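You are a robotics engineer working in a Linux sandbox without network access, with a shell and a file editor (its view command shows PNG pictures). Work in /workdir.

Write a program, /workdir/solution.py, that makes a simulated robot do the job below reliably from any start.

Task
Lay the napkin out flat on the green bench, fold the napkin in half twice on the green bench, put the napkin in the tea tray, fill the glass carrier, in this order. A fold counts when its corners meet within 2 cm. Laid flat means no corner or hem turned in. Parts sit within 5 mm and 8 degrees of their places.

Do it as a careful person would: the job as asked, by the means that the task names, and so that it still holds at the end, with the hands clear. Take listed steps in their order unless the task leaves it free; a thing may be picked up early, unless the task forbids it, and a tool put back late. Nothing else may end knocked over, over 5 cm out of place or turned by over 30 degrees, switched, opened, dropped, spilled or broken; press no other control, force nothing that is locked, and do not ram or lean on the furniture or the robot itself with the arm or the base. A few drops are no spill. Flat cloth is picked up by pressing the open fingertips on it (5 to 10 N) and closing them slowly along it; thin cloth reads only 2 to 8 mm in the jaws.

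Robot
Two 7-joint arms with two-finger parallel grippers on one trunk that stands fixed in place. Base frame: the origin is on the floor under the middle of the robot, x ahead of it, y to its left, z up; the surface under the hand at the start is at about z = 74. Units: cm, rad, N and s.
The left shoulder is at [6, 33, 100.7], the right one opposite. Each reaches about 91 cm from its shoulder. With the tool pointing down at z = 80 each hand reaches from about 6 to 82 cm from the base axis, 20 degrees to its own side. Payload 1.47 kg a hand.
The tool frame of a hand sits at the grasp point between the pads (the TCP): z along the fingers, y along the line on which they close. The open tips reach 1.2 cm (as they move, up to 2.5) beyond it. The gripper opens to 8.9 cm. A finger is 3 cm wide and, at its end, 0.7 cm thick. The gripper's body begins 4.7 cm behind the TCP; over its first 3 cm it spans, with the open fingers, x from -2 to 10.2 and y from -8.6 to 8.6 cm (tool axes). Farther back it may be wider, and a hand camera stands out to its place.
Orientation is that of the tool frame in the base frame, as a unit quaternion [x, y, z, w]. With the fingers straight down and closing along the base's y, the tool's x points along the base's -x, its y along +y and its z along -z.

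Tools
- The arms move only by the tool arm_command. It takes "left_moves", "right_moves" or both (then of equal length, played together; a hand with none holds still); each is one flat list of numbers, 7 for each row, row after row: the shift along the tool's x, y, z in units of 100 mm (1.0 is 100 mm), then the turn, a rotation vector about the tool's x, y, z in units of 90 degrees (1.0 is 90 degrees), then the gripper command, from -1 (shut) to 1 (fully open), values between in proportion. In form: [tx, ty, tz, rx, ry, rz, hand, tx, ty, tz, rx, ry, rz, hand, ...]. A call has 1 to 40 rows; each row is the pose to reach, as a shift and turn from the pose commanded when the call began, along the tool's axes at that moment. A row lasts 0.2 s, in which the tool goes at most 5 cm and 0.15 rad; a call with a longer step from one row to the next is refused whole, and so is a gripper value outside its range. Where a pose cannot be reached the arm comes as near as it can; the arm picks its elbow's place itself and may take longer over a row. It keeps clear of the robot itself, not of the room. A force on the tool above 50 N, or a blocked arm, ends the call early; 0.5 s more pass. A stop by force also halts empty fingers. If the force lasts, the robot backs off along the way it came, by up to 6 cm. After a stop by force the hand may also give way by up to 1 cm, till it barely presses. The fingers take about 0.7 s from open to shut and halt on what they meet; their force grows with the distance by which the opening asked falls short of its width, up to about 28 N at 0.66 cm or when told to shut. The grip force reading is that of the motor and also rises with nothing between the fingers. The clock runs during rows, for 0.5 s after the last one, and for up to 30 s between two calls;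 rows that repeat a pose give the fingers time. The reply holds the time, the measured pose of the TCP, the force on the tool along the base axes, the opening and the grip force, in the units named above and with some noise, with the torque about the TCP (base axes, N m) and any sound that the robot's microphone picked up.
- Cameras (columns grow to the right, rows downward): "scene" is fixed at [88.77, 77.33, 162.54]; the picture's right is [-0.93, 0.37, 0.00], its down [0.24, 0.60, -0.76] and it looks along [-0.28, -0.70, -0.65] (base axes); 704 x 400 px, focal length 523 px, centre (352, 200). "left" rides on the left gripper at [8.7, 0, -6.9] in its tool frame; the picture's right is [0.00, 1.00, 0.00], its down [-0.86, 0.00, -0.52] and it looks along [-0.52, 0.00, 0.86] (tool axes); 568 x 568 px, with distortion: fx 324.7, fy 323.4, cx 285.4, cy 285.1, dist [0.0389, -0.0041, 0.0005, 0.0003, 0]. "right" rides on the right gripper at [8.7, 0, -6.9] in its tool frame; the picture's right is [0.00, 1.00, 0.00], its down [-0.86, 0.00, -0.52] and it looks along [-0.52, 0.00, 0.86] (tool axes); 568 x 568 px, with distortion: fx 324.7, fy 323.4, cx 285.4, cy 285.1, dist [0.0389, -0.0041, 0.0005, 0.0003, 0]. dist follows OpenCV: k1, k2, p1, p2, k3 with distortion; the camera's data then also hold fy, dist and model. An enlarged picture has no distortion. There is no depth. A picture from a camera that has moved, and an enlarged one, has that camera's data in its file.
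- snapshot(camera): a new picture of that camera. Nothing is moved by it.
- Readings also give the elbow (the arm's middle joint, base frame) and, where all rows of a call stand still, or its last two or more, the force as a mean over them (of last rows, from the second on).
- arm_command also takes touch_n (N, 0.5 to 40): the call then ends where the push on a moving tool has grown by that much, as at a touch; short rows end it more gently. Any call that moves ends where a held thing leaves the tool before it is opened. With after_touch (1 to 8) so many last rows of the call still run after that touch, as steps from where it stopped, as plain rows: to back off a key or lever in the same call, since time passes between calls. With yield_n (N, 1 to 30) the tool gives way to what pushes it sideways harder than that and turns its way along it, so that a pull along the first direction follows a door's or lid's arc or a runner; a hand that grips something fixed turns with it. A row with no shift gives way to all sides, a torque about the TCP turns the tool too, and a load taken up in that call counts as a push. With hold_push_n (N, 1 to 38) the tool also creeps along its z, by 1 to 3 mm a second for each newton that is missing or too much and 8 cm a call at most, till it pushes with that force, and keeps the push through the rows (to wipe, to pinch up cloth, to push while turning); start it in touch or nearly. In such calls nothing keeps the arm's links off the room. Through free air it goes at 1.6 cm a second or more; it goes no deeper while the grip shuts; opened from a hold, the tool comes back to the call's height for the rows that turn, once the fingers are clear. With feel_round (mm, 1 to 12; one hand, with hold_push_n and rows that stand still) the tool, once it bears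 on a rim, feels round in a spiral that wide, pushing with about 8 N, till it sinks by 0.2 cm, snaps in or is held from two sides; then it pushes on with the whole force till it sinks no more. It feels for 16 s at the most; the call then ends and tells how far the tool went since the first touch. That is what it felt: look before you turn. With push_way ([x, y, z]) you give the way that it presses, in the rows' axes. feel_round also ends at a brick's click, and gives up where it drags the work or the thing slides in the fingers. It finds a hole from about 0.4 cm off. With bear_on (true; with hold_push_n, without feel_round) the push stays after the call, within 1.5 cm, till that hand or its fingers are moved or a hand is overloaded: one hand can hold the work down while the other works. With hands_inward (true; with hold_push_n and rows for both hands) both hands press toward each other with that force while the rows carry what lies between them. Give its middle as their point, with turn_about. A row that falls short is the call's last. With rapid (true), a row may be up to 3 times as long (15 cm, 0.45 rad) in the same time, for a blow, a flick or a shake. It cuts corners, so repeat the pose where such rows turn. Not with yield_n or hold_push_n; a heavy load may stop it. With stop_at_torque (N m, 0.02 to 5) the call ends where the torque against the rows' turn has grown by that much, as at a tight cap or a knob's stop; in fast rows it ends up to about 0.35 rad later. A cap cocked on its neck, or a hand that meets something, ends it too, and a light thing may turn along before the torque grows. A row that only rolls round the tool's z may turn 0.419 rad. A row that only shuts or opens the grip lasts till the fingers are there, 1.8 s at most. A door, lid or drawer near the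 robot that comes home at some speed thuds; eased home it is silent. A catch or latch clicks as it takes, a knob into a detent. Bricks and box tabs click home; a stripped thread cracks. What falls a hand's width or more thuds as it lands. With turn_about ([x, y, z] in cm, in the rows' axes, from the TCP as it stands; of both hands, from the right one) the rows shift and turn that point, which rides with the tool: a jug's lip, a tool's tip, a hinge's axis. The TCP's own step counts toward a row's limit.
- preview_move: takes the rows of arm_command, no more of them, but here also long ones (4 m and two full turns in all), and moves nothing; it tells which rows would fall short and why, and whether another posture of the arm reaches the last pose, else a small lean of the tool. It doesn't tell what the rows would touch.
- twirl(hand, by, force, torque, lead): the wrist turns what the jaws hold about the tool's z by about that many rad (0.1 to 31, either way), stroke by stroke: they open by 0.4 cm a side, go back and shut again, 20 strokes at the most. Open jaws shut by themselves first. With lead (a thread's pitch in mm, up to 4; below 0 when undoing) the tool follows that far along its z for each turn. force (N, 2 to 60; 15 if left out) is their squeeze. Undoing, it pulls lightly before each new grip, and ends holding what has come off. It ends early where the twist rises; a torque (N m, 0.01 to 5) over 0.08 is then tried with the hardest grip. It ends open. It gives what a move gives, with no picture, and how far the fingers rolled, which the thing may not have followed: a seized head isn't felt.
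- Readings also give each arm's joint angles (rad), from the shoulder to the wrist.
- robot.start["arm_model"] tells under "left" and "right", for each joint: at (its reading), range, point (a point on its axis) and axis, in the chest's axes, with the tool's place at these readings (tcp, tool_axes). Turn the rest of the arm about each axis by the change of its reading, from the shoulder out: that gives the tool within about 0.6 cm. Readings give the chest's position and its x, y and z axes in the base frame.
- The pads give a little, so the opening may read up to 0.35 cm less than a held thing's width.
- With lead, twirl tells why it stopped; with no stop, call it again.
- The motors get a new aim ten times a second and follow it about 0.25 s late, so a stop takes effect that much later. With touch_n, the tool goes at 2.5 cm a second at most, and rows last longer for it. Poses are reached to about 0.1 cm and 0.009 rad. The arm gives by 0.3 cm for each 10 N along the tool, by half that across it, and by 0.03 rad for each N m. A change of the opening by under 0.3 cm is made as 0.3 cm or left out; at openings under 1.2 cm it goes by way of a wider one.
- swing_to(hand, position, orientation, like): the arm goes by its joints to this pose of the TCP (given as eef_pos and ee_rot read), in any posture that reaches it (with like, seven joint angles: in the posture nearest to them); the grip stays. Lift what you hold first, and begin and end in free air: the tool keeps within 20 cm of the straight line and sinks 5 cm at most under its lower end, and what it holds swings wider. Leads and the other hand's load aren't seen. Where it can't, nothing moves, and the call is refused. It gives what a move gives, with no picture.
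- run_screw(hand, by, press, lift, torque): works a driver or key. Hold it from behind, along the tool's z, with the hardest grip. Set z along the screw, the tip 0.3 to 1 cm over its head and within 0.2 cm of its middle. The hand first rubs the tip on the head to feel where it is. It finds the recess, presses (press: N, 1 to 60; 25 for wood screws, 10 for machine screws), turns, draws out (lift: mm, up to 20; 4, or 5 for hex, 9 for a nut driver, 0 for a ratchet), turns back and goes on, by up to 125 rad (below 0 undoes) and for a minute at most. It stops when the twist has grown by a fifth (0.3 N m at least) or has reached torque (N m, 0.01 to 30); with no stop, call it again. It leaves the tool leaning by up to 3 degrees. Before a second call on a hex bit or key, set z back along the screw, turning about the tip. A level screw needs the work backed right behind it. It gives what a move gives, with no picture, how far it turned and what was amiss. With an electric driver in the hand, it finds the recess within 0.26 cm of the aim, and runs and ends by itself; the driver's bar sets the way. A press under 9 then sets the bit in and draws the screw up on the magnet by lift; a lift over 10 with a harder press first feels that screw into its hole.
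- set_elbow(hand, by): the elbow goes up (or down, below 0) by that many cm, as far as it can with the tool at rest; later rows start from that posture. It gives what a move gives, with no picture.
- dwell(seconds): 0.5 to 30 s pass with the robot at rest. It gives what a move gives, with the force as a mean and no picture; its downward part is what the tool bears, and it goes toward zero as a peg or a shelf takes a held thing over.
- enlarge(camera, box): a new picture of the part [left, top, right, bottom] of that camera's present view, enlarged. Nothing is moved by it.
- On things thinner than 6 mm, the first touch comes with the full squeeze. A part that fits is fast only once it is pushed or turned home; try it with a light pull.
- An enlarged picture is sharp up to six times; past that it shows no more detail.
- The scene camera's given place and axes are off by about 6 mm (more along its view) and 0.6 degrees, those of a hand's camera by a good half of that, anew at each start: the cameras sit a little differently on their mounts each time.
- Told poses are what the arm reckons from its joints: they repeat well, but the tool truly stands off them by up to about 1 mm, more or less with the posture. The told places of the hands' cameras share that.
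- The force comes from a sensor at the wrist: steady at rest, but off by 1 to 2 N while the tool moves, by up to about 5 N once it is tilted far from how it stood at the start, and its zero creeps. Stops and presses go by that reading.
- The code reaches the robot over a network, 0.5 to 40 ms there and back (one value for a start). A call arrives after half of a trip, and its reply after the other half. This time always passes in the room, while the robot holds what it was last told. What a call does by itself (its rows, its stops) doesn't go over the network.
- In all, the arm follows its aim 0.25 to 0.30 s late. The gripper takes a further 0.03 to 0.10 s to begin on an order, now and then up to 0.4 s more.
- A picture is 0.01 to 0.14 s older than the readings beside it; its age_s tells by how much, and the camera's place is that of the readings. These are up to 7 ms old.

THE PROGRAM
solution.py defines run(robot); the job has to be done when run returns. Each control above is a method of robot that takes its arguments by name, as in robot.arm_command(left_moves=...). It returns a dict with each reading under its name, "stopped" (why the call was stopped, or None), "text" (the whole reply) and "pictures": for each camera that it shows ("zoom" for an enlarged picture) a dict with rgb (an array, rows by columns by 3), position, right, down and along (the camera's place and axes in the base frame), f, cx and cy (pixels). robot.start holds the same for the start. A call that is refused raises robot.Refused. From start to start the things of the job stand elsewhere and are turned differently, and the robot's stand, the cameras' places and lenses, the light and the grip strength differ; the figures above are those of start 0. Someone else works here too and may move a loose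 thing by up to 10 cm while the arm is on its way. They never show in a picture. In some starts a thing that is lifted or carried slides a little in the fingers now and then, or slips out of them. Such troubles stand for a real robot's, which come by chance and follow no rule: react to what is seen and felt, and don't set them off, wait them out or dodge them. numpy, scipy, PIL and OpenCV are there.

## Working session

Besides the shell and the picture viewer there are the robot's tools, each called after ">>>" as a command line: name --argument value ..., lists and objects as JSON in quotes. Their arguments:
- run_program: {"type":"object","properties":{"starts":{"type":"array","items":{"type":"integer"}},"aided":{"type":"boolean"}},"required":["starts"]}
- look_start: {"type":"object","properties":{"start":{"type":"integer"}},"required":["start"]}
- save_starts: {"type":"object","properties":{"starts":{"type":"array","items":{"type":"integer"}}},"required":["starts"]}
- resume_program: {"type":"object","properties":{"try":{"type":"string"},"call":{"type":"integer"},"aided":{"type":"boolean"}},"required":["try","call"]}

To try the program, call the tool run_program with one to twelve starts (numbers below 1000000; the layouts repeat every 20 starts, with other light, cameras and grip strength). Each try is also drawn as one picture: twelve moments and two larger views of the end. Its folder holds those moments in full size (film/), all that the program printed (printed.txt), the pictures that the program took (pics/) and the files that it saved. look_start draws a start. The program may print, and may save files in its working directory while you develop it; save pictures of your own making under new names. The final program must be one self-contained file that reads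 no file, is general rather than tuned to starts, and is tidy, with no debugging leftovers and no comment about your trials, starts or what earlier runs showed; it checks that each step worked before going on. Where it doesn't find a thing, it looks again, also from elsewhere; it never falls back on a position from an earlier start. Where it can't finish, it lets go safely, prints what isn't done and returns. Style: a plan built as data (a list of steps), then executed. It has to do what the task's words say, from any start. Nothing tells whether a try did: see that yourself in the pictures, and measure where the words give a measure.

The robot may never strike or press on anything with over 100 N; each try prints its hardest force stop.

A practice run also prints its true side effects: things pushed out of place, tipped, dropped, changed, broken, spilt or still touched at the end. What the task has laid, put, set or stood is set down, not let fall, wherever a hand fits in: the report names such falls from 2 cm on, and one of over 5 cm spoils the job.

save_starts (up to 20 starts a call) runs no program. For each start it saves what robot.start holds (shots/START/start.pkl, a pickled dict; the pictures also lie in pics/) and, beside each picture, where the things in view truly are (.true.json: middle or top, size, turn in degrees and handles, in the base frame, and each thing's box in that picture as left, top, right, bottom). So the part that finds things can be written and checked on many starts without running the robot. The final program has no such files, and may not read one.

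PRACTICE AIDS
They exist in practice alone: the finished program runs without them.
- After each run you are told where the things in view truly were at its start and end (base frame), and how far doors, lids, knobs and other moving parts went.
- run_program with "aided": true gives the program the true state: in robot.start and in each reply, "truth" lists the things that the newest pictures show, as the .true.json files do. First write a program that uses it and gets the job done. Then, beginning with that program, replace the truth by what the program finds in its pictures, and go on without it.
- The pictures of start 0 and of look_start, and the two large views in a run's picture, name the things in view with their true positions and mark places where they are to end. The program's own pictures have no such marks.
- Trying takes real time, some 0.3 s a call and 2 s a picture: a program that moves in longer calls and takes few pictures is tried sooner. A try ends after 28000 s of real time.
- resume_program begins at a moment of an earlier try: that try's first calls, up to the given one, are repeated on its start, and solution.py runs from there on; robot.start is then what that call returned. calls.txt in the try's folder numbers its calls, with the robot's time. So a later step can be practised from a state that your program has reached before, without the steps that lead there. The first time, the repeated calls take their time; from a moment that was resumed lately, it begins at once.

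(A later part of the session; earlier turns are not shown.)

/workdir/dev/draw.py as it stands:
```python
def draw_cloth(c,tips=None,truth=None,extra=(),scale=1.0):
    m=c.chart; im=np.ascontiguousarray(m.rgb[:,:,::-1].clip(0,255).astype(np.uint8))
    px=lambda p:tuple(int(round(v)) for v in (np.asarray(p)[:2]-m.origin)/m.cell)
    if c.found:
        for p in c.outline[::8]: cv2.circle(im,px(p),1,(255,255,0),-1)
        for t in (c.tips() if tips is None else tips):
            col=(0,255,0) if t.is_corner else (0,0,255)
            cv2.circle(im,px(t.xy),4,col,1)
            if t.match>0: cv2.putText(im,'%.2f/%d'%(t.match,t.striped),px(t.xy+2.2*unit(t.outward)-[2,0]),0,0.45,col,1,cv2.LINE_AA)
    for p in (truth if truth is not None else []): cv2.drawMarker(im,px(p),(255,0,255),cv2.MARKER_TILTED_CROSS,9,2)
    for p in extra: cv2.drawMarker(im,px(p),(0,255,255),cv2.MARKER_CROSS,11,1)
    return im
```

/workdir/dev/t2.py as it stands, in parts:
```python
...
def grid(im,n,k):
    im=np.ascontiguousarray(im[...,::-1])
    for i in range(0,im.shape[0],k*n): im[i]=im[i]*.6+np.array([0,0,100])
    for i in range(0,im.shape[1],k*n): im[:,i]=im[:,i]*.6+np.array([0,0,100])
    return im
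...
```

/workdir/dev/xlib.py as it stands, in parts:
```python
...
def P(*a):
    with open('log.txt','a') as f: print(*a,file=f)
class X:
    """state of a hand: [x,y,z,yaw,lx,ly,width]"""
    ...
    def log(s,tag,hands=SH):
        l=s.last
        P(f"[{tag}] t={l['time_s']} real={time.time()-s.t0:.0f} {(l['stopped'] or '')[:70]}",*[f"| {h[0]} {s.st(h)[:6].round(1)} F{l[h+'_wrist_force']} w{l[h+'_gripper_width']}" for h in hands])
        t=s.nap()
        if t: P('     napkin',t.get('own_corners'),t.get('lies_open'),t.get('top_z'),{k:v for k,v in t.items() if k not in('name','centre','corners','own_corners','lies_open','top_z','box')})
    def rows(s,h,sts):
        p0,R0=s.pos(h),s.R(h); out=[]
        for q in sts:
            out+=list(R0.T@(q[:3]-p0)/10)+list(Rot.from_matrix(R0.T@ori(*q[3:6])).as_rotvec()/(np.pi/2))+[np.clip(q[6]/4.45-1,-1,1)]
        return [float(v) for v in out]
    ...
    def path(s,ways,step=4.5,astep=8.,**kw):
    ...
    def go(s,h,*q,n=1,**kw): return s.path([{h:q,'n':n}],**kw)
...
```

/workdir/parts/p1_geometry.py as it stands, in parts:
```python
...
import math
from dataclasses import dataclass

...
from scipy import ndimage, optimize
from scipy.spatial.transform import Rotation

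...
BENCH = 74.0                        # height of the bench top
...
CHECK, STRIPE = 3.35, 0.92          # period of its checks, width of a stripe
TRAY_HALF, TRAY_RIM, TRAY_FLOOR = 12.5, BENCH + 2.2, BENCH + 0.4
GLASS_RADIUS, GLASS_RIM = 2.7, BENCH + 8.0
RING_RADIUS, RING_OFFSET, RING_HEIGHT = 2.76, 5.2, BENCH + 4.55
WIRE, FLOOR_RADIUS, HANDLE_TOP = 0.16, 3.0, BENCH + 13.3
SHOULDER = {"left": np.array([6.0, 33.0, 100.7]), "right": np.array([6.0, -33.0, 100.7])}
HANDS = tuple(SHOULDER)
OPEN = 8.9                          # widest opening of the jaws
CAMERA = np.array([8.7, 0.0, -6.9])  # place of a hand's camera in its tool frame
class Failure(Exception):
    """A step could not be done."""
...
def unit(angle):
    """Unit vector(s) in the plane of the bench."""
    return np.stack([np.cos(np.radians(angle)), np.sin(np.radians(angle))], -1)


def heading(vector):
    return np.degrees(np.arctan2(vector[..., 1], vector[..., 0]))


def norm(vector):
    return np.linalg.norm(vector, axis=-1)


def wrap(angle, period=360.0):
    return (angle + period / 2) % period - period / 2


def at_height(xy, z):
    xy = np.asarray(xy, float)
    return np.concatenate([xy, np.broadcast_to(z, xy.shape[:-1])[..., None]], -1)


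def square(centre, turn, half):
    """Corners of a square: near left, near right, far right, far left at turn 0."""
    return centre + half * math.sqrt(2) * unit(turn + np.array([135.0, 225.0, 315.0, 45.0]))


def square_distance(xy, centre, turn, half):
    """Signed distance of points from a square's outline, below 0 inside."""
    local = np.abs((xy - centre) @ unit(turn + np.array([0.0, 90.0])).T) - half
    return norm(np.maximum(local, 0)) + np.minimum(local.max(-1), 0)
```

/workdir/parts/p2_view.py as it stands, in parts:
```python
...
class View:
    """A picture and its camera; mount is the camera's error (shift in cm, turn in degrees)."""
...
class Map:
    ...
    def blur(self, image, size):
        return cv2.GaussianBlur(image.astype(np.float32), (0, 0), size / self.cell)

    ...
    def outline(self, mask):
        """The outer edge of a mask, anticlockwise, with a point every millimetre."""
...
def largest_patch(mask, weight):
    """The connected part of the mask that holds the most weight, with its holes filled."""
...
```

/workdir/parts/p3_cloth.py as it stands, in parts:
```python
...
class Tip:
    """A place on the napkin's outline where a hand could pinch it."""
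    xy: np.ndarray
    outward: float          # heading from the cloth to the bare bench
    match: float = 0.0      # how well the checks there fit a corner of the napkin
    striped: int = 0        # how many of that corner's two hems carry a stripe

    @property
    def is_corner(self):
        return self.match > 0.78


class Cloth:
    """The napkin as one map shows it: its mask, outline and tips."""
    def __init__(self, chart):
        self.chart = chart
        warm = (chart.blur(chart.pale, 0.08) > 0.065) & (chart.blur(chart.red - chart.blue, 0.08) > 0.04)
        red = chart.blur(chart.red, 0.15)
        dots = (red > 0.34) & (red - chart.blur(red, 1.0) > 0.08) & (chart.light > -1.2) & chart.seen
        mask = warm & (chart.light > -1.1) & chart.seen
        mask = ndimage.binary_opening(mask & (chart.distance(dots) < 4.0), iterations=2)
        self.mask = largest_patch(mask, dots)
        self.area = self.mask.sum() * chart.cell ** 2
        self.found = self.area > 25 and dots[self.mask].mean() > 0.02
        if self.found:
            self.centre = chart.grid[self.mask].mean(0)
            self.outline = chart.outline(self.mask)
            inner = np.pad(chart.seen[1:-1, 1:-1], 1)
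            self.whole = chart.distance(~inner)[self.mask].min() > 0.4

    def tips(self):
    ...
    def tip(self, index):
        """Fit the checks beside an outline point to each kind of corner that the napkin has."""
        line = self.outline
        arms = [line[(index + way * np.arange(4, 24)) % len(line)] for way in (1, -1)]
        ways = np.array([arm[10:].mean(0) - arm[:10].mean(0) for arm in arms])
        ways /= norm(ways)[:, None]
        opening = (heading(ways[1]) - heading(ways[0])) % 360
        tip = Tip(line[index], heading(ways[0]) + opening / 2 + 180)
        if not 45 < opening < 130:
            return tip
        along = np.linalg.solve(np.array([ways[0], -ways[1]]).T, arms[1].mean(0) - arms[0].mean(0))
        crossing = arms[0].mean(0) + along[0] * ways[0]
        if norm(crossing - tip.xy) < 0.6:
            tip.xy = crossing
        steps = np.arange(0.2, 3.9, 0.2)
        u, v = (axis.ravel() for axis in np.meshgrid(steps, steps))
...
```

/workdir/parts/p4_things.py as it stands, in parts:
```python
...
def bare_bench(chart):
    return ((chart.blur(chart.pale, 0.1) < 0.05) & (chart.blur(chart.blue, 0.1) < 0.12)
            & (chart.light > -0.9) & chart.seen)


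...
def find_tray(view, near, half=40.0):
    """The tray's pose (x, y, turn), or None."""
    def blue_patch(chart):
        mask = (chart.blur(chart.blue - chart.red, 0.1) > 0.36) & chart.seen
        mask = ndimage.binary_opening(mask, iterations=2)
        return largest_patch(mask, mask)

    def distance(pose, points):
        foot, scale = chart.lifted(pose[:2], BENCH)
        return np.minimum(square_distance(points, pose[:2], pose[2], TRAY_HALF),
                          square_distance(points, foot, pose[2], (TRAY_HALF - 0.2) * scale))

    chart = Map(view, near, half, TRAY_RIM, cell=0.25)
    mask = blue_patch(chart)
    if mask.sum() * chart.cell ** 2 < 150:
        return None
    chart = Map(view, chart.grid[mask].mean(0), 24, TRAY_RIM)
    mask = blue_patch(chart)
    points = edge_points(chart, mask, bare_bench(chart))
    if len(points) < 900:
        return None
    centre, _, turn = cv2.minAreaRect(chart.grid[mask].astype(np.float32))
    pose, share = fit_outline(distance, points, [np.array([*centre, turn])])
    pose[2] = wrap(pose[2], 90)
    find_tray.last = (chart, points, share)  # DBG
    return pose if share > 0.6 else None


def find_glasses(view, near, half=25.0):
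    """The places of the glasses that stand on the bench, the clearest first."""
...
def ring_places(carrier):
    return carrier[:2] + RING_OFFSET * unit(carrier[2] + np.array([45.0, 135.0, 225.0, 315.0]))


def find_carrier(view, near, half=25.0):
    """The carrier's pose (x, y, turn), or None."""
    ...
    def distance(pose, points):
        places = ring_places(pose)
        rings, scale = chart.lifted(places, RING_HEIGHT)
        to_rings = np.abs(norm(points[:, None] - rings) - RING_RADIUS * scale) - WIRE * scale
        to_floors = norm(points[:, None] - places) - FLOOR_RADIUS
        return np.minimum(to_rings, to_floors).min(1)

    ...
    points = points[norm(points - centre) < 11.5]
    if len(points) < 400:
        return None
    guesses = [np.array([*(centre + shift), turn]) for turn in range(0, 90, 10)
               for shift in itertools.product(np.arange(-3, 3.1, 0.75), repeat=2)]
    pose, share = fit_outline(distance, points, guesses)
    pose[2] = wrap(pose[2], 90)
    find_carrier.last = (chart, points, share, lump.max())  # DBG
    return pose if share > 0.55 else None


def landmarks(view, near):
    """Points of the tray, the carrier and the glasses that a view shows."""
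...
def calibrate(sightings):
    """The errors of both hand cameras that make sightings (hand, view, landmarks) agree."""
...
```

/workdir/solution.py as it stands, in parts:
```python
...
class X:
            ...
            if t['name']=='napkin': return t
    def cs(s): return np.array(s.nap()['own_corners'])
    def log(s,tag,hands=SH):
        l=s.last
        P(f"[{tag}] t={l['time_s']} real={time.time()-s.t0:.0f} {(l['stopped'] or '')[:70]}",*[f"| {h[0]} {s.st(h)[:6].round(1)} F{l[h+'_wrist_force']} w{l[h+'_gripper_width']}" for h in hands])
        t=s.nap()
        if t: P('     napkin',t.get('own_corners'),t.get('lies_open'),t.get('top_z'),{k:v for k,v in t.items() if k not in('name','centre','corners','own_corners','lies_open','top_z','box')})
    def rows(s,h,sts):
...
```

```bash
cd /workdir && python3 - <<'EOF'
p='/workdir/parts/p4_things.py'; s=open(p).read()
s=s.replace("""        return np.minimum(square_distance(points, pose[:2], pose[2], TRAY_HALF),
                          square_distance(points, foot, pose[2], (TRAY_HALF - 0.2) * scale))""","""        rim = square_distance(points, pose[:2], pose[2], TRAY_HALF - TRAY_ROUND)
        base = square_distance(points, foot, pose[2], (TRAY_BASE - TRAY_ROUND) * scale)
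        return np.minimum(rim, base) - TRAY_ROUND""")
s=s.replace("return pose if share > 0.55 else None","return pose if share > 0.6 else None")
open(p,'w').write(s)
p='/workdir/parts/p1_geometry.py'; s=open(p).read()
s=s.replace("TRAY_HALF, TRAY_RIM, TRAY_FLOOR = 12.5, BENCH + 2.2, BENCH + 0.4","TRAY_HALF, TRAY_BASE, TRAY_ROUND = 12.4, 12.0, 1.8      # half widths, corner radius\nTRAY_RIM, TRAY_FLOOR = BENCH + 2.2, BENCH + 0.4")
s=s.replace("from dataclasses import dataclass","from dataclasses import dataclass, replace").replace("from scipy.spatial.transform","from scipy.spatial import cKDTree\nfrom scipy.spatial.transform")
open(p,'w').write(s)
EOF
cat > dev/e7.py <<'EOF'
def run(robot):
    x=X(robot)
    def pv(h,*qs):
        o=robot.preview_move(**{h+'_moves':x.rows(h,[np.array(q,float) for q in qs])}); P(h,qs[-1],'->',o['text'][:330].replace('\n',' '),[k for k in o])
    x.path([{'right':[45,-35,100,90,0,0],'left':[40,25,100,90,0,0]}],rapid=True)
    for xx,l in ((33,30),(33,20),(30,20),(30,10),(27,10),(27,0),(24,0)): pv('right',[xx,-34,77,90,l,0,3])
    for xx,l in ((33,30),(30,30),(27,20),(24,0)): pv('left',[xx,0,77,90,l,0,3])
    x.go('right',52,-43,84,90,0,0,3,rapid=True)
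    for l in (25,35,45): pv('left',[35,-43,78,90,l*.35,-l*.94,3])
    x.go('right',68,-18,84,90,0,0,3,rapid=True)
    for y in (-5,-12,-18,-24): pv('left',[33,y,78,90,0,0,3])
    x.go('right',33,-18,84,90,0,0,3,rapid=True)
    for y in (-5,-12,-18): pv('left',[62,y,78,90,10,-10,3])
    for y in (-2,-5,-8): pv('left',[33,y,84,270,0,0,3])
    x.log('end'); P(x.last['text'])
EOF
cat dev/xlib.py dev/e7.py > solution.py
```

```text
(no output)
```

>>> run_program --starts '[6]' --aided true

```text
start 6: the program ran to its end; ended at 7 s after 28 calls; force stops 0; side effects: none; picture: runs/010_start6/film.png
truly, at the start (base frame, cm): napkin middle [52.0, -30.0, 76.1], its own corners [[53.4, -28.5, 74.1], [42.5, -35.2, 74.6], [46.4, -27.5, 75.2], [53.2, -32.6, 78.9]], 17% lying open; green bench top [69.8, -29.8, 74.0], turned -90.0 degrees; tea tray top [49.8, -63.3, 74.4], turned -68.0 degrees; glass carrier middle [60.7, -3.4, 80.7], turned -80.0 degrees; chai glass middle [38.9, -6.8, 78.0], turned -82.0 degrees; chai glass middle [37.1, 1.6, 78.0], turned -79.0 degrees; chai glass middle [47.6, -5.1, 78.0], turned -92.0 degrees; chai glass middle [47.8, 4.2, 78.0], turned -98.0 degrees; tea tray middle [49.8, -63.3, 75.1], turned -68.0 degrees
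truly, at the end (base frame, cm): napkin middle [52.0, -30.0, 76.1], its own corners [[53.4, -28.5, 74.1], [42.5, -35.2, 74.6], [46.4, -27.5, 75.2], [53.2, -32.6, 78.9]], 17% lying open; green bench top [69.8, -29.8, 74.0], turned -90.0 degrees; tea tray top [49.8, -63.3, 74.4], turned -68.0 degrees; glass carrier middle [60.7, -3.4, 80.7], turned -80.0 degrees; chai glass middle [38.9, -6.8, 78.0], turned -82.0 degrees; chai glass middle [37.1, 1.6, 78.0], turned -79.0 degrees; chai glass middle [47.6, -5.1, 78.0], turned -92.0 degrees; chai glass middle [47.8, 4.2, 78.0], turned -98.0 degrees
```

```bash
cd /workdir && cat $(ls -td runs/*/ | head -1)/log.txt
```

```text
right [33, -34, 77, 90, 30, 0, 3] -> every row is in reach ['stopped', 'text', 'every row is in reach', 'truth', 'pictures']
right [33, -34, 77, 90, 20, 0, 3] -> every row is in reach ['stopped', 'text', 'every row is in reach', 'truth', 'pictures']
right [30, -34, 77, 90, 20, 0, 3] -> every row is in reach ['stopped', 'text', 'every row is in reach', 'truth', 'pictures']
right [30, -34, 77, 90, 10, 0, 3] -> every row is in reach ['stopped', 'text', 'every row is in reach', 'truth', 'pictures']
right [27, -34, 77, 90, 10, 0, 3] -> right hand would fall short: row 1 (row 1: the arm would meet the robot's body; short by 2.1 cm and 0.017 rad; another posture of the arm reaches the last pose) ['stopped', 'text', 'right hand would fall short', 'truth', 'pictures']
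right [27, -34, 77, 90, 0, 0, 3] -> every row is in reach ['stopped', 'text', 'every row is in reach', 'truth', 'pictures']
right [24, -34, 77, 90, 0, 0, 3] -> right hand would fall short: row 1 (row 1: the arm would meet the robot's body; short by 1.1 cm and 0.0 rad; another posture of the arm reaches the last pose) ['stopped', 'text', 'right hand would fall short', 'truth', 'pictures']
left [33, 0, 77, 90, 30, 0, 3] -> every row is in reach ['stopped', 'text', 'every row is in reach', 'truth', 'pictures']
left [30, 0, 77, 90, 30, 0, 3] -> every row is in reach ['stopped', 'text', 'every row is in reach', 'truth', 'pictures']
left [27, 0, 77, 90, 20, 0, 3] -> every row is in reach ['stopped', 'text', 'every row is in reach', 'truth', 'pictures']
left [24, 0, 77, 90, 0, 0, 3] -> every row is in reach ['stopped', 'text', 'every row is in reach', 'truth', 'pictures']
left [35, -43, 78, 90, 8.75, -23.5, 3] -> every row is in reach ['stopped', 'text', 'every row is in reach', 'truth', 'pictures']
left [35, -43, 78, 90, 12.25, -32.9, 3] -> every row is in reach ['stopped', 'text', 'every row is in reach', 'truth', 'pictures']
left [35, -43, 78, 90, 15.749999999999998, -42.3, 3] -> every row is in reach ['stopped', 'text', 'every row is in reach', 'truth', 'pictures']
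left [33, -5, 78, 90, 0, 0, 3] -> every row is in reach ['stopped', 'text', 'every row is in reach', 'truth', 'pictures']
left [33, -12, 78, 90, 0, 0, 3] -> every row is in reach ['stopped', 'text', 'every row is in reach', 'truth', 'pictures']
left [33, -18, 78, 90, 0, 0, 3] -> every row is in reach ['stopped', 'text', 'every row is in reach', 'truth', 'pictures']
left [33, -24, 78, 90, 0, 0, 3] -> every row is in reach ['stopped', 'text', 'every row is in reach', 'truth', 'pictures']
left [62, -5, 78, 90, 10, -10, 3] -> every row is in reach ['stopped', 'text', 'every row is in reach', 'truth', 'pictures']
left [62, -12, 78, 90, 10, -10, 3] -> every row is in reach ['stopped', 'text', 'every row is in reach', 'truth', 'pictures']
left [62, -18, 78, 90, 10, -10, 3] -> every row is in reach ['stopped', 'text', 'every row is in reach', 'truth', 'pictures']
left [33, -2, 84, 270, 0, 0, 3] -> every row is in reach ['stopped', 'text', 'every row is in reach', 'truth', 'pictures']
left [33, -5, 84, 270, 0, 0, 3] -> every row is in reach ['stopped', 'text', 'every row is in reach', 'truth', 'pictures']
left [33, -8, 84, 270, 0, 0, 3] -> every row is in reach ['stopped', 'text', 'every row is in reach', 'truth', 'pictures']
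[end] t=7.2 real=14  | l [ 40.   25.  100.   89.8  -0.1  -0.2] F[-0.1, -0.1, 0.0] w8.89 | r [ 33.  -18.1  84.   90.    0.6  -0.2] F[-0.6, 0.5, 0.3] w2.95
     napkin [[53.4, -28.5, 74.1], [42.5, -35.2, 74.6], [46.4, -27.5, 75.2], [53.2, -32.6, 78.9]] 0.17 81.2 {}
time_s: 7.2
left_eef_pos: [39.97, 25.0, 99.99]
left_ee_rot: [-0.706, 0.708, -0.001, -0.002]
left_wrist_force: [-0.1, -0.1, 0.0]
left_torque: [0.01, 0.0, 0.0]
left_gripper_width: 8.89
left_gripper_force: 0.1
left_joint angles: [0.236, -0.431, -0.005, 2.363, 0.002, 1.21, -1.344]
left_elbow: [-1.21, 34.82, 129.5]
right_eef_pos: [32.99, -18.07, 83.98]
right_ee_rot: [-0.707, 0.707, -0.005, 0.003]
right_wrist_force: [-0.6, 0.5, 0.3]
right_torque: [-0.06, -0.06, 0.01]
right_gripper_width: 2.95
right_gripper_force: 0.2
right_joint angles: [-0.25, -0.463, 0.817, 2.766, 0.482, 0.756, 1.719]
right_elbow: [-2.6, -26.88, 128.5]
right joints allow a turn about the tool's z of: [1.745, -5.236]
chest position: [-0.01, -0.02, 100.7]
chest axes: [[1.0, -0.0002, 0.0002], [0.0002, 1.0, -0.0001], [-0.0002, 0.0001, 1.0]]
```

```bash
cd /workdir && cat > parts/p5_arms.py <<'EOF'
# ---------------------------------------------------------------- poses of a hand
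@dataclass(frozen=True)
class Pose:
    """A hand's pose. The jaws close across yaw; lean is the way the fingers point off the vertical."""
    x: float
    y: float
    z: float
    yaw: float = 90.0
    lean_x: float = 0.0
    lean_y: float = 0.0
    grip: float = OPEN

    @property
    def xy(self):
        return np.array([self.x, self.y])

    @property
    def place(self):
        return np.array([self.x, self.y, self.z])

    @property
    def lean(self):
        return np.array([self.lean_x, self.lean_y])

    @property
    def axes(self):
        tilt = Rotation.from_rotvec([self.lean_y, -self.lean_x, 0], degrees=True)
        turn = Rotation.from_rotvec([0, 0, self.yaw], degrees=True)
        return (tilt * turn).as_matrix() @ np.diag([-1.0, 1.0, -1.0])

    @property
    def numbers(self):
        return np.array([self.x, self.y, self.z, self.yaw, self.lean_x, self.lean_y, self.grip])

    def but(self, xy=None, lean=None, **changes):
        if xy is not None:
            changes.update(x=xy[0], y=xy[1])
        if lean is not None:
            changes.update(lean_x=lean[0], lean_y=lean[1])
        return replace(self, **changes)

    def over(self, height, surface=BENCH):
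        """The same pose with the lowest point of the fingertips that high over a surface."""
        down = np.abs(self.axes[2])
        return self.but(z=surface + height + down @ [1.0, self.grip / 2 + 0.5, tip_length(self.grip)])

    def tip_at(self, xy):
        """The same pose with the point between the fingertips over xy."""
        return self.but(xy=xy - tip_length(self.grip) * self.axes[:2, 2])


def tip_length(grip):
    """How far the fingertips reach beyond the TCP."""
    return np.interp(grip, (0, 2, 4.5, 6, 7.5, OPEN), (2.55, 2.55, 2.4, 2.15, 1.75, 1.2))


def wrist_of(hand, pose):
    along = pose.axes[:, 2]
    flange = pose.place - 24.7 * along
    across = SHOULDER[hand] - flange
    across = across - (across @ along) * along
    return flange + 7.6 * across / norm(across)


def bearing(hand, xy):
    return heading(xy - SHOULDER[hand][:2])


def within_reach(hand, pose):
    """Whether the arm takes this pose, with its last joint inside its range."""
    flange = pose.place - 24.7 * pose.axes[:, 2]
    return (norm(wrist_of(hand, pose) - SHOULDER[hand]) < 62.7
            and norm((flange - SHOULDER[hand])[:2]) > 15.5 and norm(pose.xy - SHOULDER[hand][:2]) > 26
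            and 22 < pose.yaw - bearing(hand, pose.xy) < 338)


def leant_to_reach(hand, pose):
    """The pose with as much outward lean added as the arm needs to reach it."""
    for extra in range(0, 60, 2):
        leant = pose.but(lean=pose.lean + extra * unit(bearing(hand, pose.xy)))
        if norm(wrist_of(hand, leant) - SHOULDER[hand]) < 62.0 or norm(leant.lean) > 52:
            break
    return leant


def hand_points(pose):
    """Points that fill the shape of the fingers, the gripper and its camera."""
    half, tip = pose.grip / 2, tip_length(pose.grip)
    flare = 5.0 + 0.8 * half
    boxes = [((-2.3, 2.3), (-flare, flare), (-8, -4.4)), ((-3.7, 3.7), (-5.2, 5.2), (-15, -8)),
             ((-5.6, -3.7), (-2.5, 2.5), (-12, -7.7)), ((7.4, 10.9), (-1.5, 1.5), (-10, -6.3)),
             ((3.7, 9), (0, 0), (-12, -12))]
    for side in (-1, 1):
        boxes += [((-1.5, 1.5), (side * half, side * (half + 0.7)), (tip - 0.8, tip)),
                  ((-1.5, 1.5), (side * half, side * (half + 1.4)), (-1.5, tip - 0.8)),
                  ((-1.8, 1.8), (side * half, side * (half + 3.0)), (-4.4, -2.5))]
    points = [np.stack(np.meshgrid(*[np.linspace(a, b, 1 + math.ceil(abs(b - a) / 1.6)) for a, b in box]), -1)
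              for box in boxes]
    return pose.place + np.vstack([box.reshape(-1, 3) for box in points]) @ pose.axes.T


def arm_points(hand, pose):
    """Points along the middle of the wrist and the forearm, with the elbow up."""
    wrist = wrist_of(hand, pose)
    span = norm(wrist - SHOULDER[hand])
    way = (wrist - SHOULDER[hand]) / span
    up = np.array([0, 0, 1.0]) - way[2] * way
    along = np.clip((span ** 2 + 29.8 ** 2 - 35.1 ** 2) / (2 * span), -29.8, 29.8)
    elbow = SHOULDER[hand] + along * way + math.sqrt(29.8 ** 2 - along ** 2) * up / norm(up)
    stem = pose.place - np.arange(16, 29, 3)[:, None] * pose.axes[:, 2]
    return np.vstack([stem, np.linspace(wrist, elbow, 12)])


def gap_between(poses):
    """The least distance between the two arms."""
    parts = [[(hand_points(pose), 0.3), (arm_points(hand, pose), 5.0)] for hand, pose in poses.items()]
    return min(cKDTree(a).query(b)[0].min() - ra - rb for (a, ra), (b, rb) in itertools.product(*parts))


def clearance(pose, posts):
    """The least distance of a hand from upright cylinders, given as rows (x, y, radius, top)."""
    points = hand_points(pose)[:, None]
    beside, above = norm(points[..., :2] - posts[:, :2]) - posts[:, 2], points[..., 2] - posts[:, 3]
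    outside = np.hypot(np.maximum(beside, 0), np.maximum(above, 0))
    return (outside + np.minimum(np.maximum(beside, above), 0)).min(initial=99.0)


# ---------------------------------------------------------------- moving the arms
class Arms:
    """Moves both arms through poses and keeps their newest readings."""

    def __init__(self, robot):
        self.robot, self.reading = robot, robot.start
        self.grip = {hand: self.width(hand) if robot.start[hand + "_gripper_force"] < 8 else 0.0
                     for hand in HANDS}
        self.mounts = {hand: np.zeros(6) for hand in HANDS}

    def width(self, hand):
        return self.reading[hand + "_gripper_width"]

    def force(self, hand):
        return np.array(self.reading[hand + "_wrist_force"])

    def pose(self, hand):
        place = np.array(self.reading[hand + "_eef_pos"], float)
        axes = Rotation.from_quat(self.reading[hand + "_ee_rot"]).as_matrix()
        lean = axes[:2, 2] / np.sinc(np.arccos(np.clip(-axes[2, 2], -1, 1)) / np.pi) * 180 / np.pi
        yaw = -heading((Pose(0, 0, 0, 0, *lean).axes.T @ axes)[:2, 0])
        roll = np.degrees(self.reading[hand + "_joint angles"][6]) * (1 if hand == "left" else -1)
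        rough = bearing(hand, place[:2]) + 180 + roll
        return Pose(*place, rough + wrap(yaw - rough), *lean, self.grip[hand])

    def look(self, hand):
        return View(self.robot.snapshot(camera=hand)["pictures"][hand], self.mounts[hand])

    def move(self, *stops, step=4.5, fast=False, **options):
        """Go through stops, each a dict of poses by hand, with "step" for its own cm per row.

        Returns why the move was stopped, or None.
        """
        now = {hand: self.pose(hand).numbers for hand in HANDS if any(hand in stop for stop in stops)}
        rows = []
        for stop in stops:
            goal = {hand: stop[hand].numbers if hand in stop else now[hand] for hand in now}
            count = stop.get("rows", 1)
            for hand in now:
                change = goal[hand] - now[hand]
                count = max(count, math.ceil(norm(change[:3]) / stop.get("step", 9.0 if fast else step)),
                            math.ceil(norm(change[3:6]) / (20 if fast else 7.5)))
            rows += [{hand: Pose(*(now[hand] + (goal[hand] - now[hand]) * (k + 1) / count)) for hand in now}
                     for k in range(count)]
            now = goal
        while rows:
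            count = 1
            while count < min(len(rows), 40) and all(
                    np.abs(pose.numbers - rows[0][hand].numbers)[3:6].sum() < 150
                    for hand, pose in rows[count].items()):
                count += 1
            part, rows = rows[:count], rows[count:]
            moves = {hand + "_moves": [number for row in part for number in self.row(hand, row[hand])]
                     for hand in now}
            try:
                self.reading = self.robot.arm_command(**moves, **options, **({"rapid": True} if fast else {}))
            except self.robot.Refused as refusal:
                trace("refused", refusal)  # DBG
                return str(refusal)
            trace_move(self, part[-1])  # DBG
            self.grip.update({hand: pose.grip for hand, pose in part[-1].items()})
            if self.reading["stopped"]:
                return self.reading["stopped"]
        return None

    def row(self, hand, goal):
        """A pose as a row of arm_command."""
        now = self.pose(hand)
        turn = Rotation.from_matrix(now.axes.T @ goal.axes).as_rotvec()
        numbers = [*((goal.place - now.place) @ now.axes / 10), *(turn / (np.pi / 2)),
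                   np.clip(2 * goal.grip / OPEN - 1, -1, 1)]
        return [float(number) for number in numbers]

    def arrived(self, poses, slack=0.5):
        return all(norm(self.pose(hand).place - pose.place) < slack
                   and norm((self.pose(hand).numbers - pose.numbers)[3:6]) < 4 for hand, pose in poses.items())

    def travel(self, poses):
        """Take empty hands to poses, over everything on the bench. Returns whether they got there."""
        for _ in range(2):
            now = {hand: self.pose(hand) for hand in poses}
            stops = [{hand: pose.but(z=max(pose.z, CLEAR)) for hand, pose in stop.items()}
                     for stop in (now, poses)]
            if all(pose.z > CLEAR - 0.5 for pose in now.values()):
                del stops[0]
            if any(pose.z < CLEAR for pose in poses.values()):
                stops += [stops[-1], {**poses, "step": 5.0}]
            if self.move(*stops, fast=True) is None and self.arrived(poses):
                return True
        return False


EOF
python3 - <<'EOF'
p='/workdir/parts/p1_geometry.py'; s=open(p).read()
s=s.replace("OPEN = 8.9 ","CLEAR = BENCH + 20.0                # a hand travels over everything at this height\nOPEN = 8.9 ")
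open(p,'w').write(s)
EOF
cat > parts/p6_bench.py <<'EOF'
# ---------------------------------------------------------------- what stands where
class Bench:
    """Finds the things on the bench and remembers where they were last seen."""

    def __init__(self, arms):
        self.arms = arms
        self.napkin = self.tray = self.carrier = None
        self.glasses = []
        self.front = 0.0            # x of the bench's front edge

    def posts(self, without=None):
        """Everything that a hand must keep clear of, as upright cylinders."""
        posts = [(*glass, GLASS_RADIUS, GLASS_RIM) for glass in self.glasses if glass is not without]
        posts += [(*ring, FLOOR_RADIUS, RING_HEIGHT + WIRE) for ring in ring_places(self.carrier)]
        posts.append((*self.carrier[:2], 2.2, HANDLE_TOP))
        corners = square(self.tray[:2], self.tray[2], TRAY_HALF - 0.4)
        for a, b in zip(corners, np.roll(corners, 1, 0)):
            posts += [(*point, 0.55, TRAY_RIM) for point in np.linspace(a, b, 26)[1:-1]]
        return np.array(posts)

    def park(self, hand):
        """A pose to the side, out of the other hand's way."""
        side = 1 if hand == "left" else -1
        yaw = np.clip(self.arms.pose(hand).yaw, 60, 270)
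        return Pose(38, self.napkin[1] + side * 36, CLEAR + 8, yaw, grip=self.arms.grip[hand])

    def view_pose(self, hand, centre, height, yaw):
        """The pose, if any, that has the camera this high over a place and the fingers beside it."""
        for tilt in (16, 22, 10, 4):
            pose = Pose(0, 0, 0, yaw, *(-tilt * unit(yaw)))
            eye = at_height(centre + 0.01 * height * (tilt - 16) * unit(yaw), BENCH + height)
            pose = Pose(*(eye - pose.axes @ CAMERA), yaw, *pose.lean)
            if within_reach(hand, pose):
                return pose
        return None

    def view(self, hand, centre, height, yaws):
        """Look down on a place, from the first of the yaws that the arm reaches, else from nearer."""
        other = HANDS[hand == "left"]
        for back, yaw in itertools.product(range(0, 30, 3), yaws):
            pose = self.view_pose(hand, centre - back * unit(bearing(hand, centre)), height, yaw)
            if pose is None:
                continue
            poses = {hand: pose}
            if norm(self.arms.pose(other).xy - centre) < 30 or gap_between(
                    {hand: pose, other: self.arms.pose(other)}) < 6:
                poses[other] = self.park(other)
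            if self.arms.travel(poses):
                return self.arms.look(hand)
        raise Failure("no view of the bench could be reached")

    def handy_yaws(self, hand, yaws=(90, 180, 270)):
        return sorted(yaws, key=lambda yaw: abs(yaw - self.arms.pose(hand).yaw))

    def survey(self):
        """Find everything from several sides, and from that the errors of the hands' cameras."""
        scene = View(self.arms.robot.start["pictures"]["scene"])
        middle = np.array([50.0, -15.0])
        cloth = Cloth(Map(scene, middle, 45, BENCH + 2, cell=0.25))
        self.napkin = cloth.centre if cloth.found else middle
        tray, carrier = find_tray(scene, middle, 70), find_carrier(scene, middle, 45)
        tray = self.napkin - (0, 30) if tray is None else tray[:2]
        carrier = self.napkin + (0, 30) if carrier is None else carrier[:2]
        trace("scene", self.napkin, tray, carrier)  # DBG
        beside = carrier - (9, 0)
        tour = [("left", beside, 36, 45), ("left", carrier, 24, 150), ("left", beside, 36, 260)]
        turns = self.handy_yaws("right", (70, 270))
        tour += [("right", tray, 42, turns[0]), ("right", (tray + self.napkin) / 2, 30, 180),
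                 ("right", self.napkin + (0, 6), 45, turns[1])]
        search = [("left", np.array([x, y]), 45, 180) for x, y in ((40, 10), (58, 20), (58, 0))]
        search += [("right", np.array([x, y]), 45, 180) for x, y in ((45, -55), (58, -35), (45, -15))]
        views = []
        for count, (hand, centre, height, yaw) in enumerate(tour + search, 1):
            views.append((hand, self.view(hand, centre, height, [yaw, 180])))
            if count >= len(tour) and self.take_stock(views):
                return
        raise Failure("the tray, the carrier or the glasses were not found")

    def take_stock(self, views):
        """Calibrate the cameras on these views and note what they show. True if nothing is missing."""
        self.arms.mounts = calibrate([(hand, view, landmarks(view, view.place[:2])) for hand, view in views])
        views = [View(view.picture, self.arms.mounts[hand]) for hand, view in views]
        trays, carriers = ([pose for view in views if (pose := find(view, view.place[:2], 35)) is not None]
                           for find in (find_tray, find_carrier))
        if not trays or not carriers:
            return False
        self.tray, self.carrier = trays[0], carriers[0]
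        seen = np.reshape([glass for view in views for glass in find_glasses(view, view.place[:2], 35)
                           if norm(glass - ring_places(self.carrier)).min() > 4.5], (-1, 2))
        self.glasses = []
        for glass in seen:
            same = seen[norm(seen - glass) < 1]
            if len(same) > 1 and all(norm(glass - known) > 4 for known in self.glasses):
                self.glasses.append(same.mean(0))
        for view in views:
            chart = Map(view, view.place[:2], 40, cell=0.5)
            green = ndimage.binary_opening(bare_bench(chart), iterations=2)
            if green.any():
                self.front = min(self.front or 99.0, chart.grid[largest_patch(green, green)][:, 0].min())
        trace("stock", self.arms.mounts, "rms %.3f" % calibrate.rms, self.tray, self.carrier, self.glasses, self.front)  # DBG
        return len(self.glasses) >= 4

    def see_napkin(self, height=45.0, yaws=(90, 180, 270), z=BENCH + 0.2):
        """The napkin as seen whole from above."""
        for attempt, shift in enumerate([(0, 0), (0, 0), (0, 0), (8, 0), (-8, 0), (0, -20), (0, 20)]):
            order = np.roll(self.handy_yaws("right", yaws), -attempt)
            view = self.view("right", self.napkin + shift, height + 3 * min(attempt, 2), order)
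            cloth = Cloth(Map(view, view.place[:2], 40, z, cell=0.2))
            if cloth.found:
                self.napkin = (cloth.outline.min(0) + cloth.outline.max(0)) / 2
                cloth = Cloth(Map(view, self.napkin, 28, z))
                trace_cloth(cloth)  # DBG
                if cloth.found and cloth.whole:
                    return cloth
        raise Failure("the napkin was not found")


EOF
python3 - <<'EOF'
p='/workdir/parts/p3_cloth.py'; s=open(p).read()
s=s.replace("""            inner = np.pad(chart.seen[1:-1, 1:-1], 1)
            self.whole = chart.distance(~inner)[self.mask].min() > 0.4
""","""            fingers = (chart.light < -0.9) & (chart.blur(chart.blue - chart.red, 0.2) < 0.25)
            hidden = np.pad(~chart.seen[1:-1, 1:-1], 1, constant_values=True)
            hidden |= ndimage.binary_opening(fingers & ~self.mask, iterations=round(0.6 / chart.cell))
            self.whole = chart.distance(hidden)[self.mask].min() > 0.4
""")
s=s.replace("""    striped: int = 0        # how many of that corner's two hems carry a stripe
""","""    striped: int = 0        # how many of that corner's two hems carry a stripe
    hems: tuple = ()        # headings of the outline from there, anticlockwise one first
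""")
s=s.replace("tip = Tip(line[index], heading(ways[0]) + opening / 2 + 180)","tip = Tip(line[index], heading(ways[0]) + opening / 2 + 180, hems=tuple(heading(ways)))")
open(p,'w').write(s)
EOF
cat > dev/dbg.py <<'EOF'
import time as _time, pickle as _pickle
np.set_printoptions(precision=2,suppress=True,linewidth=220)
_T0=_time.time(); DBG={'n':0,'robot':None,'truth':None,'t':0,'call':0}
def trace(*a):
    with open('log.txt','a') as f: print('%5.1f'%DBG['t'],*[('%.2f'%v if isinstance(v,(float,np.floating)) else v) for v in a],file=f)
def truth(name='napkin'):
    return [t for t in DBG['truth'] or [] if t['name']==name]
def own():
    t=truth(); return np.array(t[0]['own_corners']) if t else None
def trace_move(arms,goal):
    r=arms.reading; DBG['t']=r['time_s']
    odd=[l[:200] for l in r['text'].split('\n') if 'short' in l or 'sound' in l]
    with open('moves.txt','a') as f:
        print(DBG['call'],'%.1f'%r['time_s'],'real %.0f'%(_time.time()-_T0),*[f"{h[0]} {arms.pose(h).numbers[:6].round(1)} w{arms.width(h)} F{r[h+'_wrist_force']}" for h in goal],r['stopped'] or '',*odd,file=f)
    if odd or r['stopped']: trace('   !!',(r['stopped'] or '')[:90],*odd,*[g.numbers for g in goal.values()])
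def trace_truth(tag):
    t=truth()
    if t: trace(tag,'call',DBG['call'],'truth',t[0]['own_corners'],t[0]['lies_open'],t[0]['top_z'])
def save(im,tag):
    DBG['n']+=1; cv2.putText(im,'%d %s t%.0f c%d'%(DBG['n'],tag,DBG['t'],DBG['call']),(4,im.shape[0]-6),0,0.5,(255,255,255),1,cv2.LINE_AA); cv2.imwrite('d%02d_%s.jpg'%(DBG['n'],tag),im)
def trace_cloth(c,tag='top',extra=()):
    save(draw_cloth(c,truth=own(),extra=extra),tag)
    if tag=='top': trace_truth('   seen area %.0f whole %s'%(c.area,c.found and c.whole))
class Spy:
    def __init__(s,robot): s._r=robot; s.Refused=robot.Refused; s.start=robot.start; DBG['truth']=robot.start.get('truth'); DBG['t']=robot.start.get('time_s',0)
    def __getattr__(s,k):
        def call(**kw):
            DBG['call']+=1
            o=getattr(s._r,k)(**kw)
            if o.get('truth'):
                names={t['name'] for t in o['truth']}
                DBG['truth']=o['truth']+[t for t in DBG['truth'] or [] if t['name'] not in names]
            return o
        return call
EOF
cat > dev/build.py <<'EOF'
import sys,glob,re
# build.py final | build.py dev [extra.py]
src=''.join(open(f).read() for f in sorted(glob.glob('/workdir/parts/p*.py')))
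if sys.argv[1]=='final':
    src='\n'.join(l for l in src.split('\n') if not l.endswith('# DBG')).rstrip()+'\n'
else:
    src+=open('/workdir/dev/draw.py').read()+open('/workdir/dev/dbg.py').read()+''.join(open(f).read() for f in sys.argv[2:])
compile(src,'s','exec'); open('/workdir/solution.py','w').write(src); print(len(src.split('\n')),'lines')
EOF
```

```text
(no output)
```

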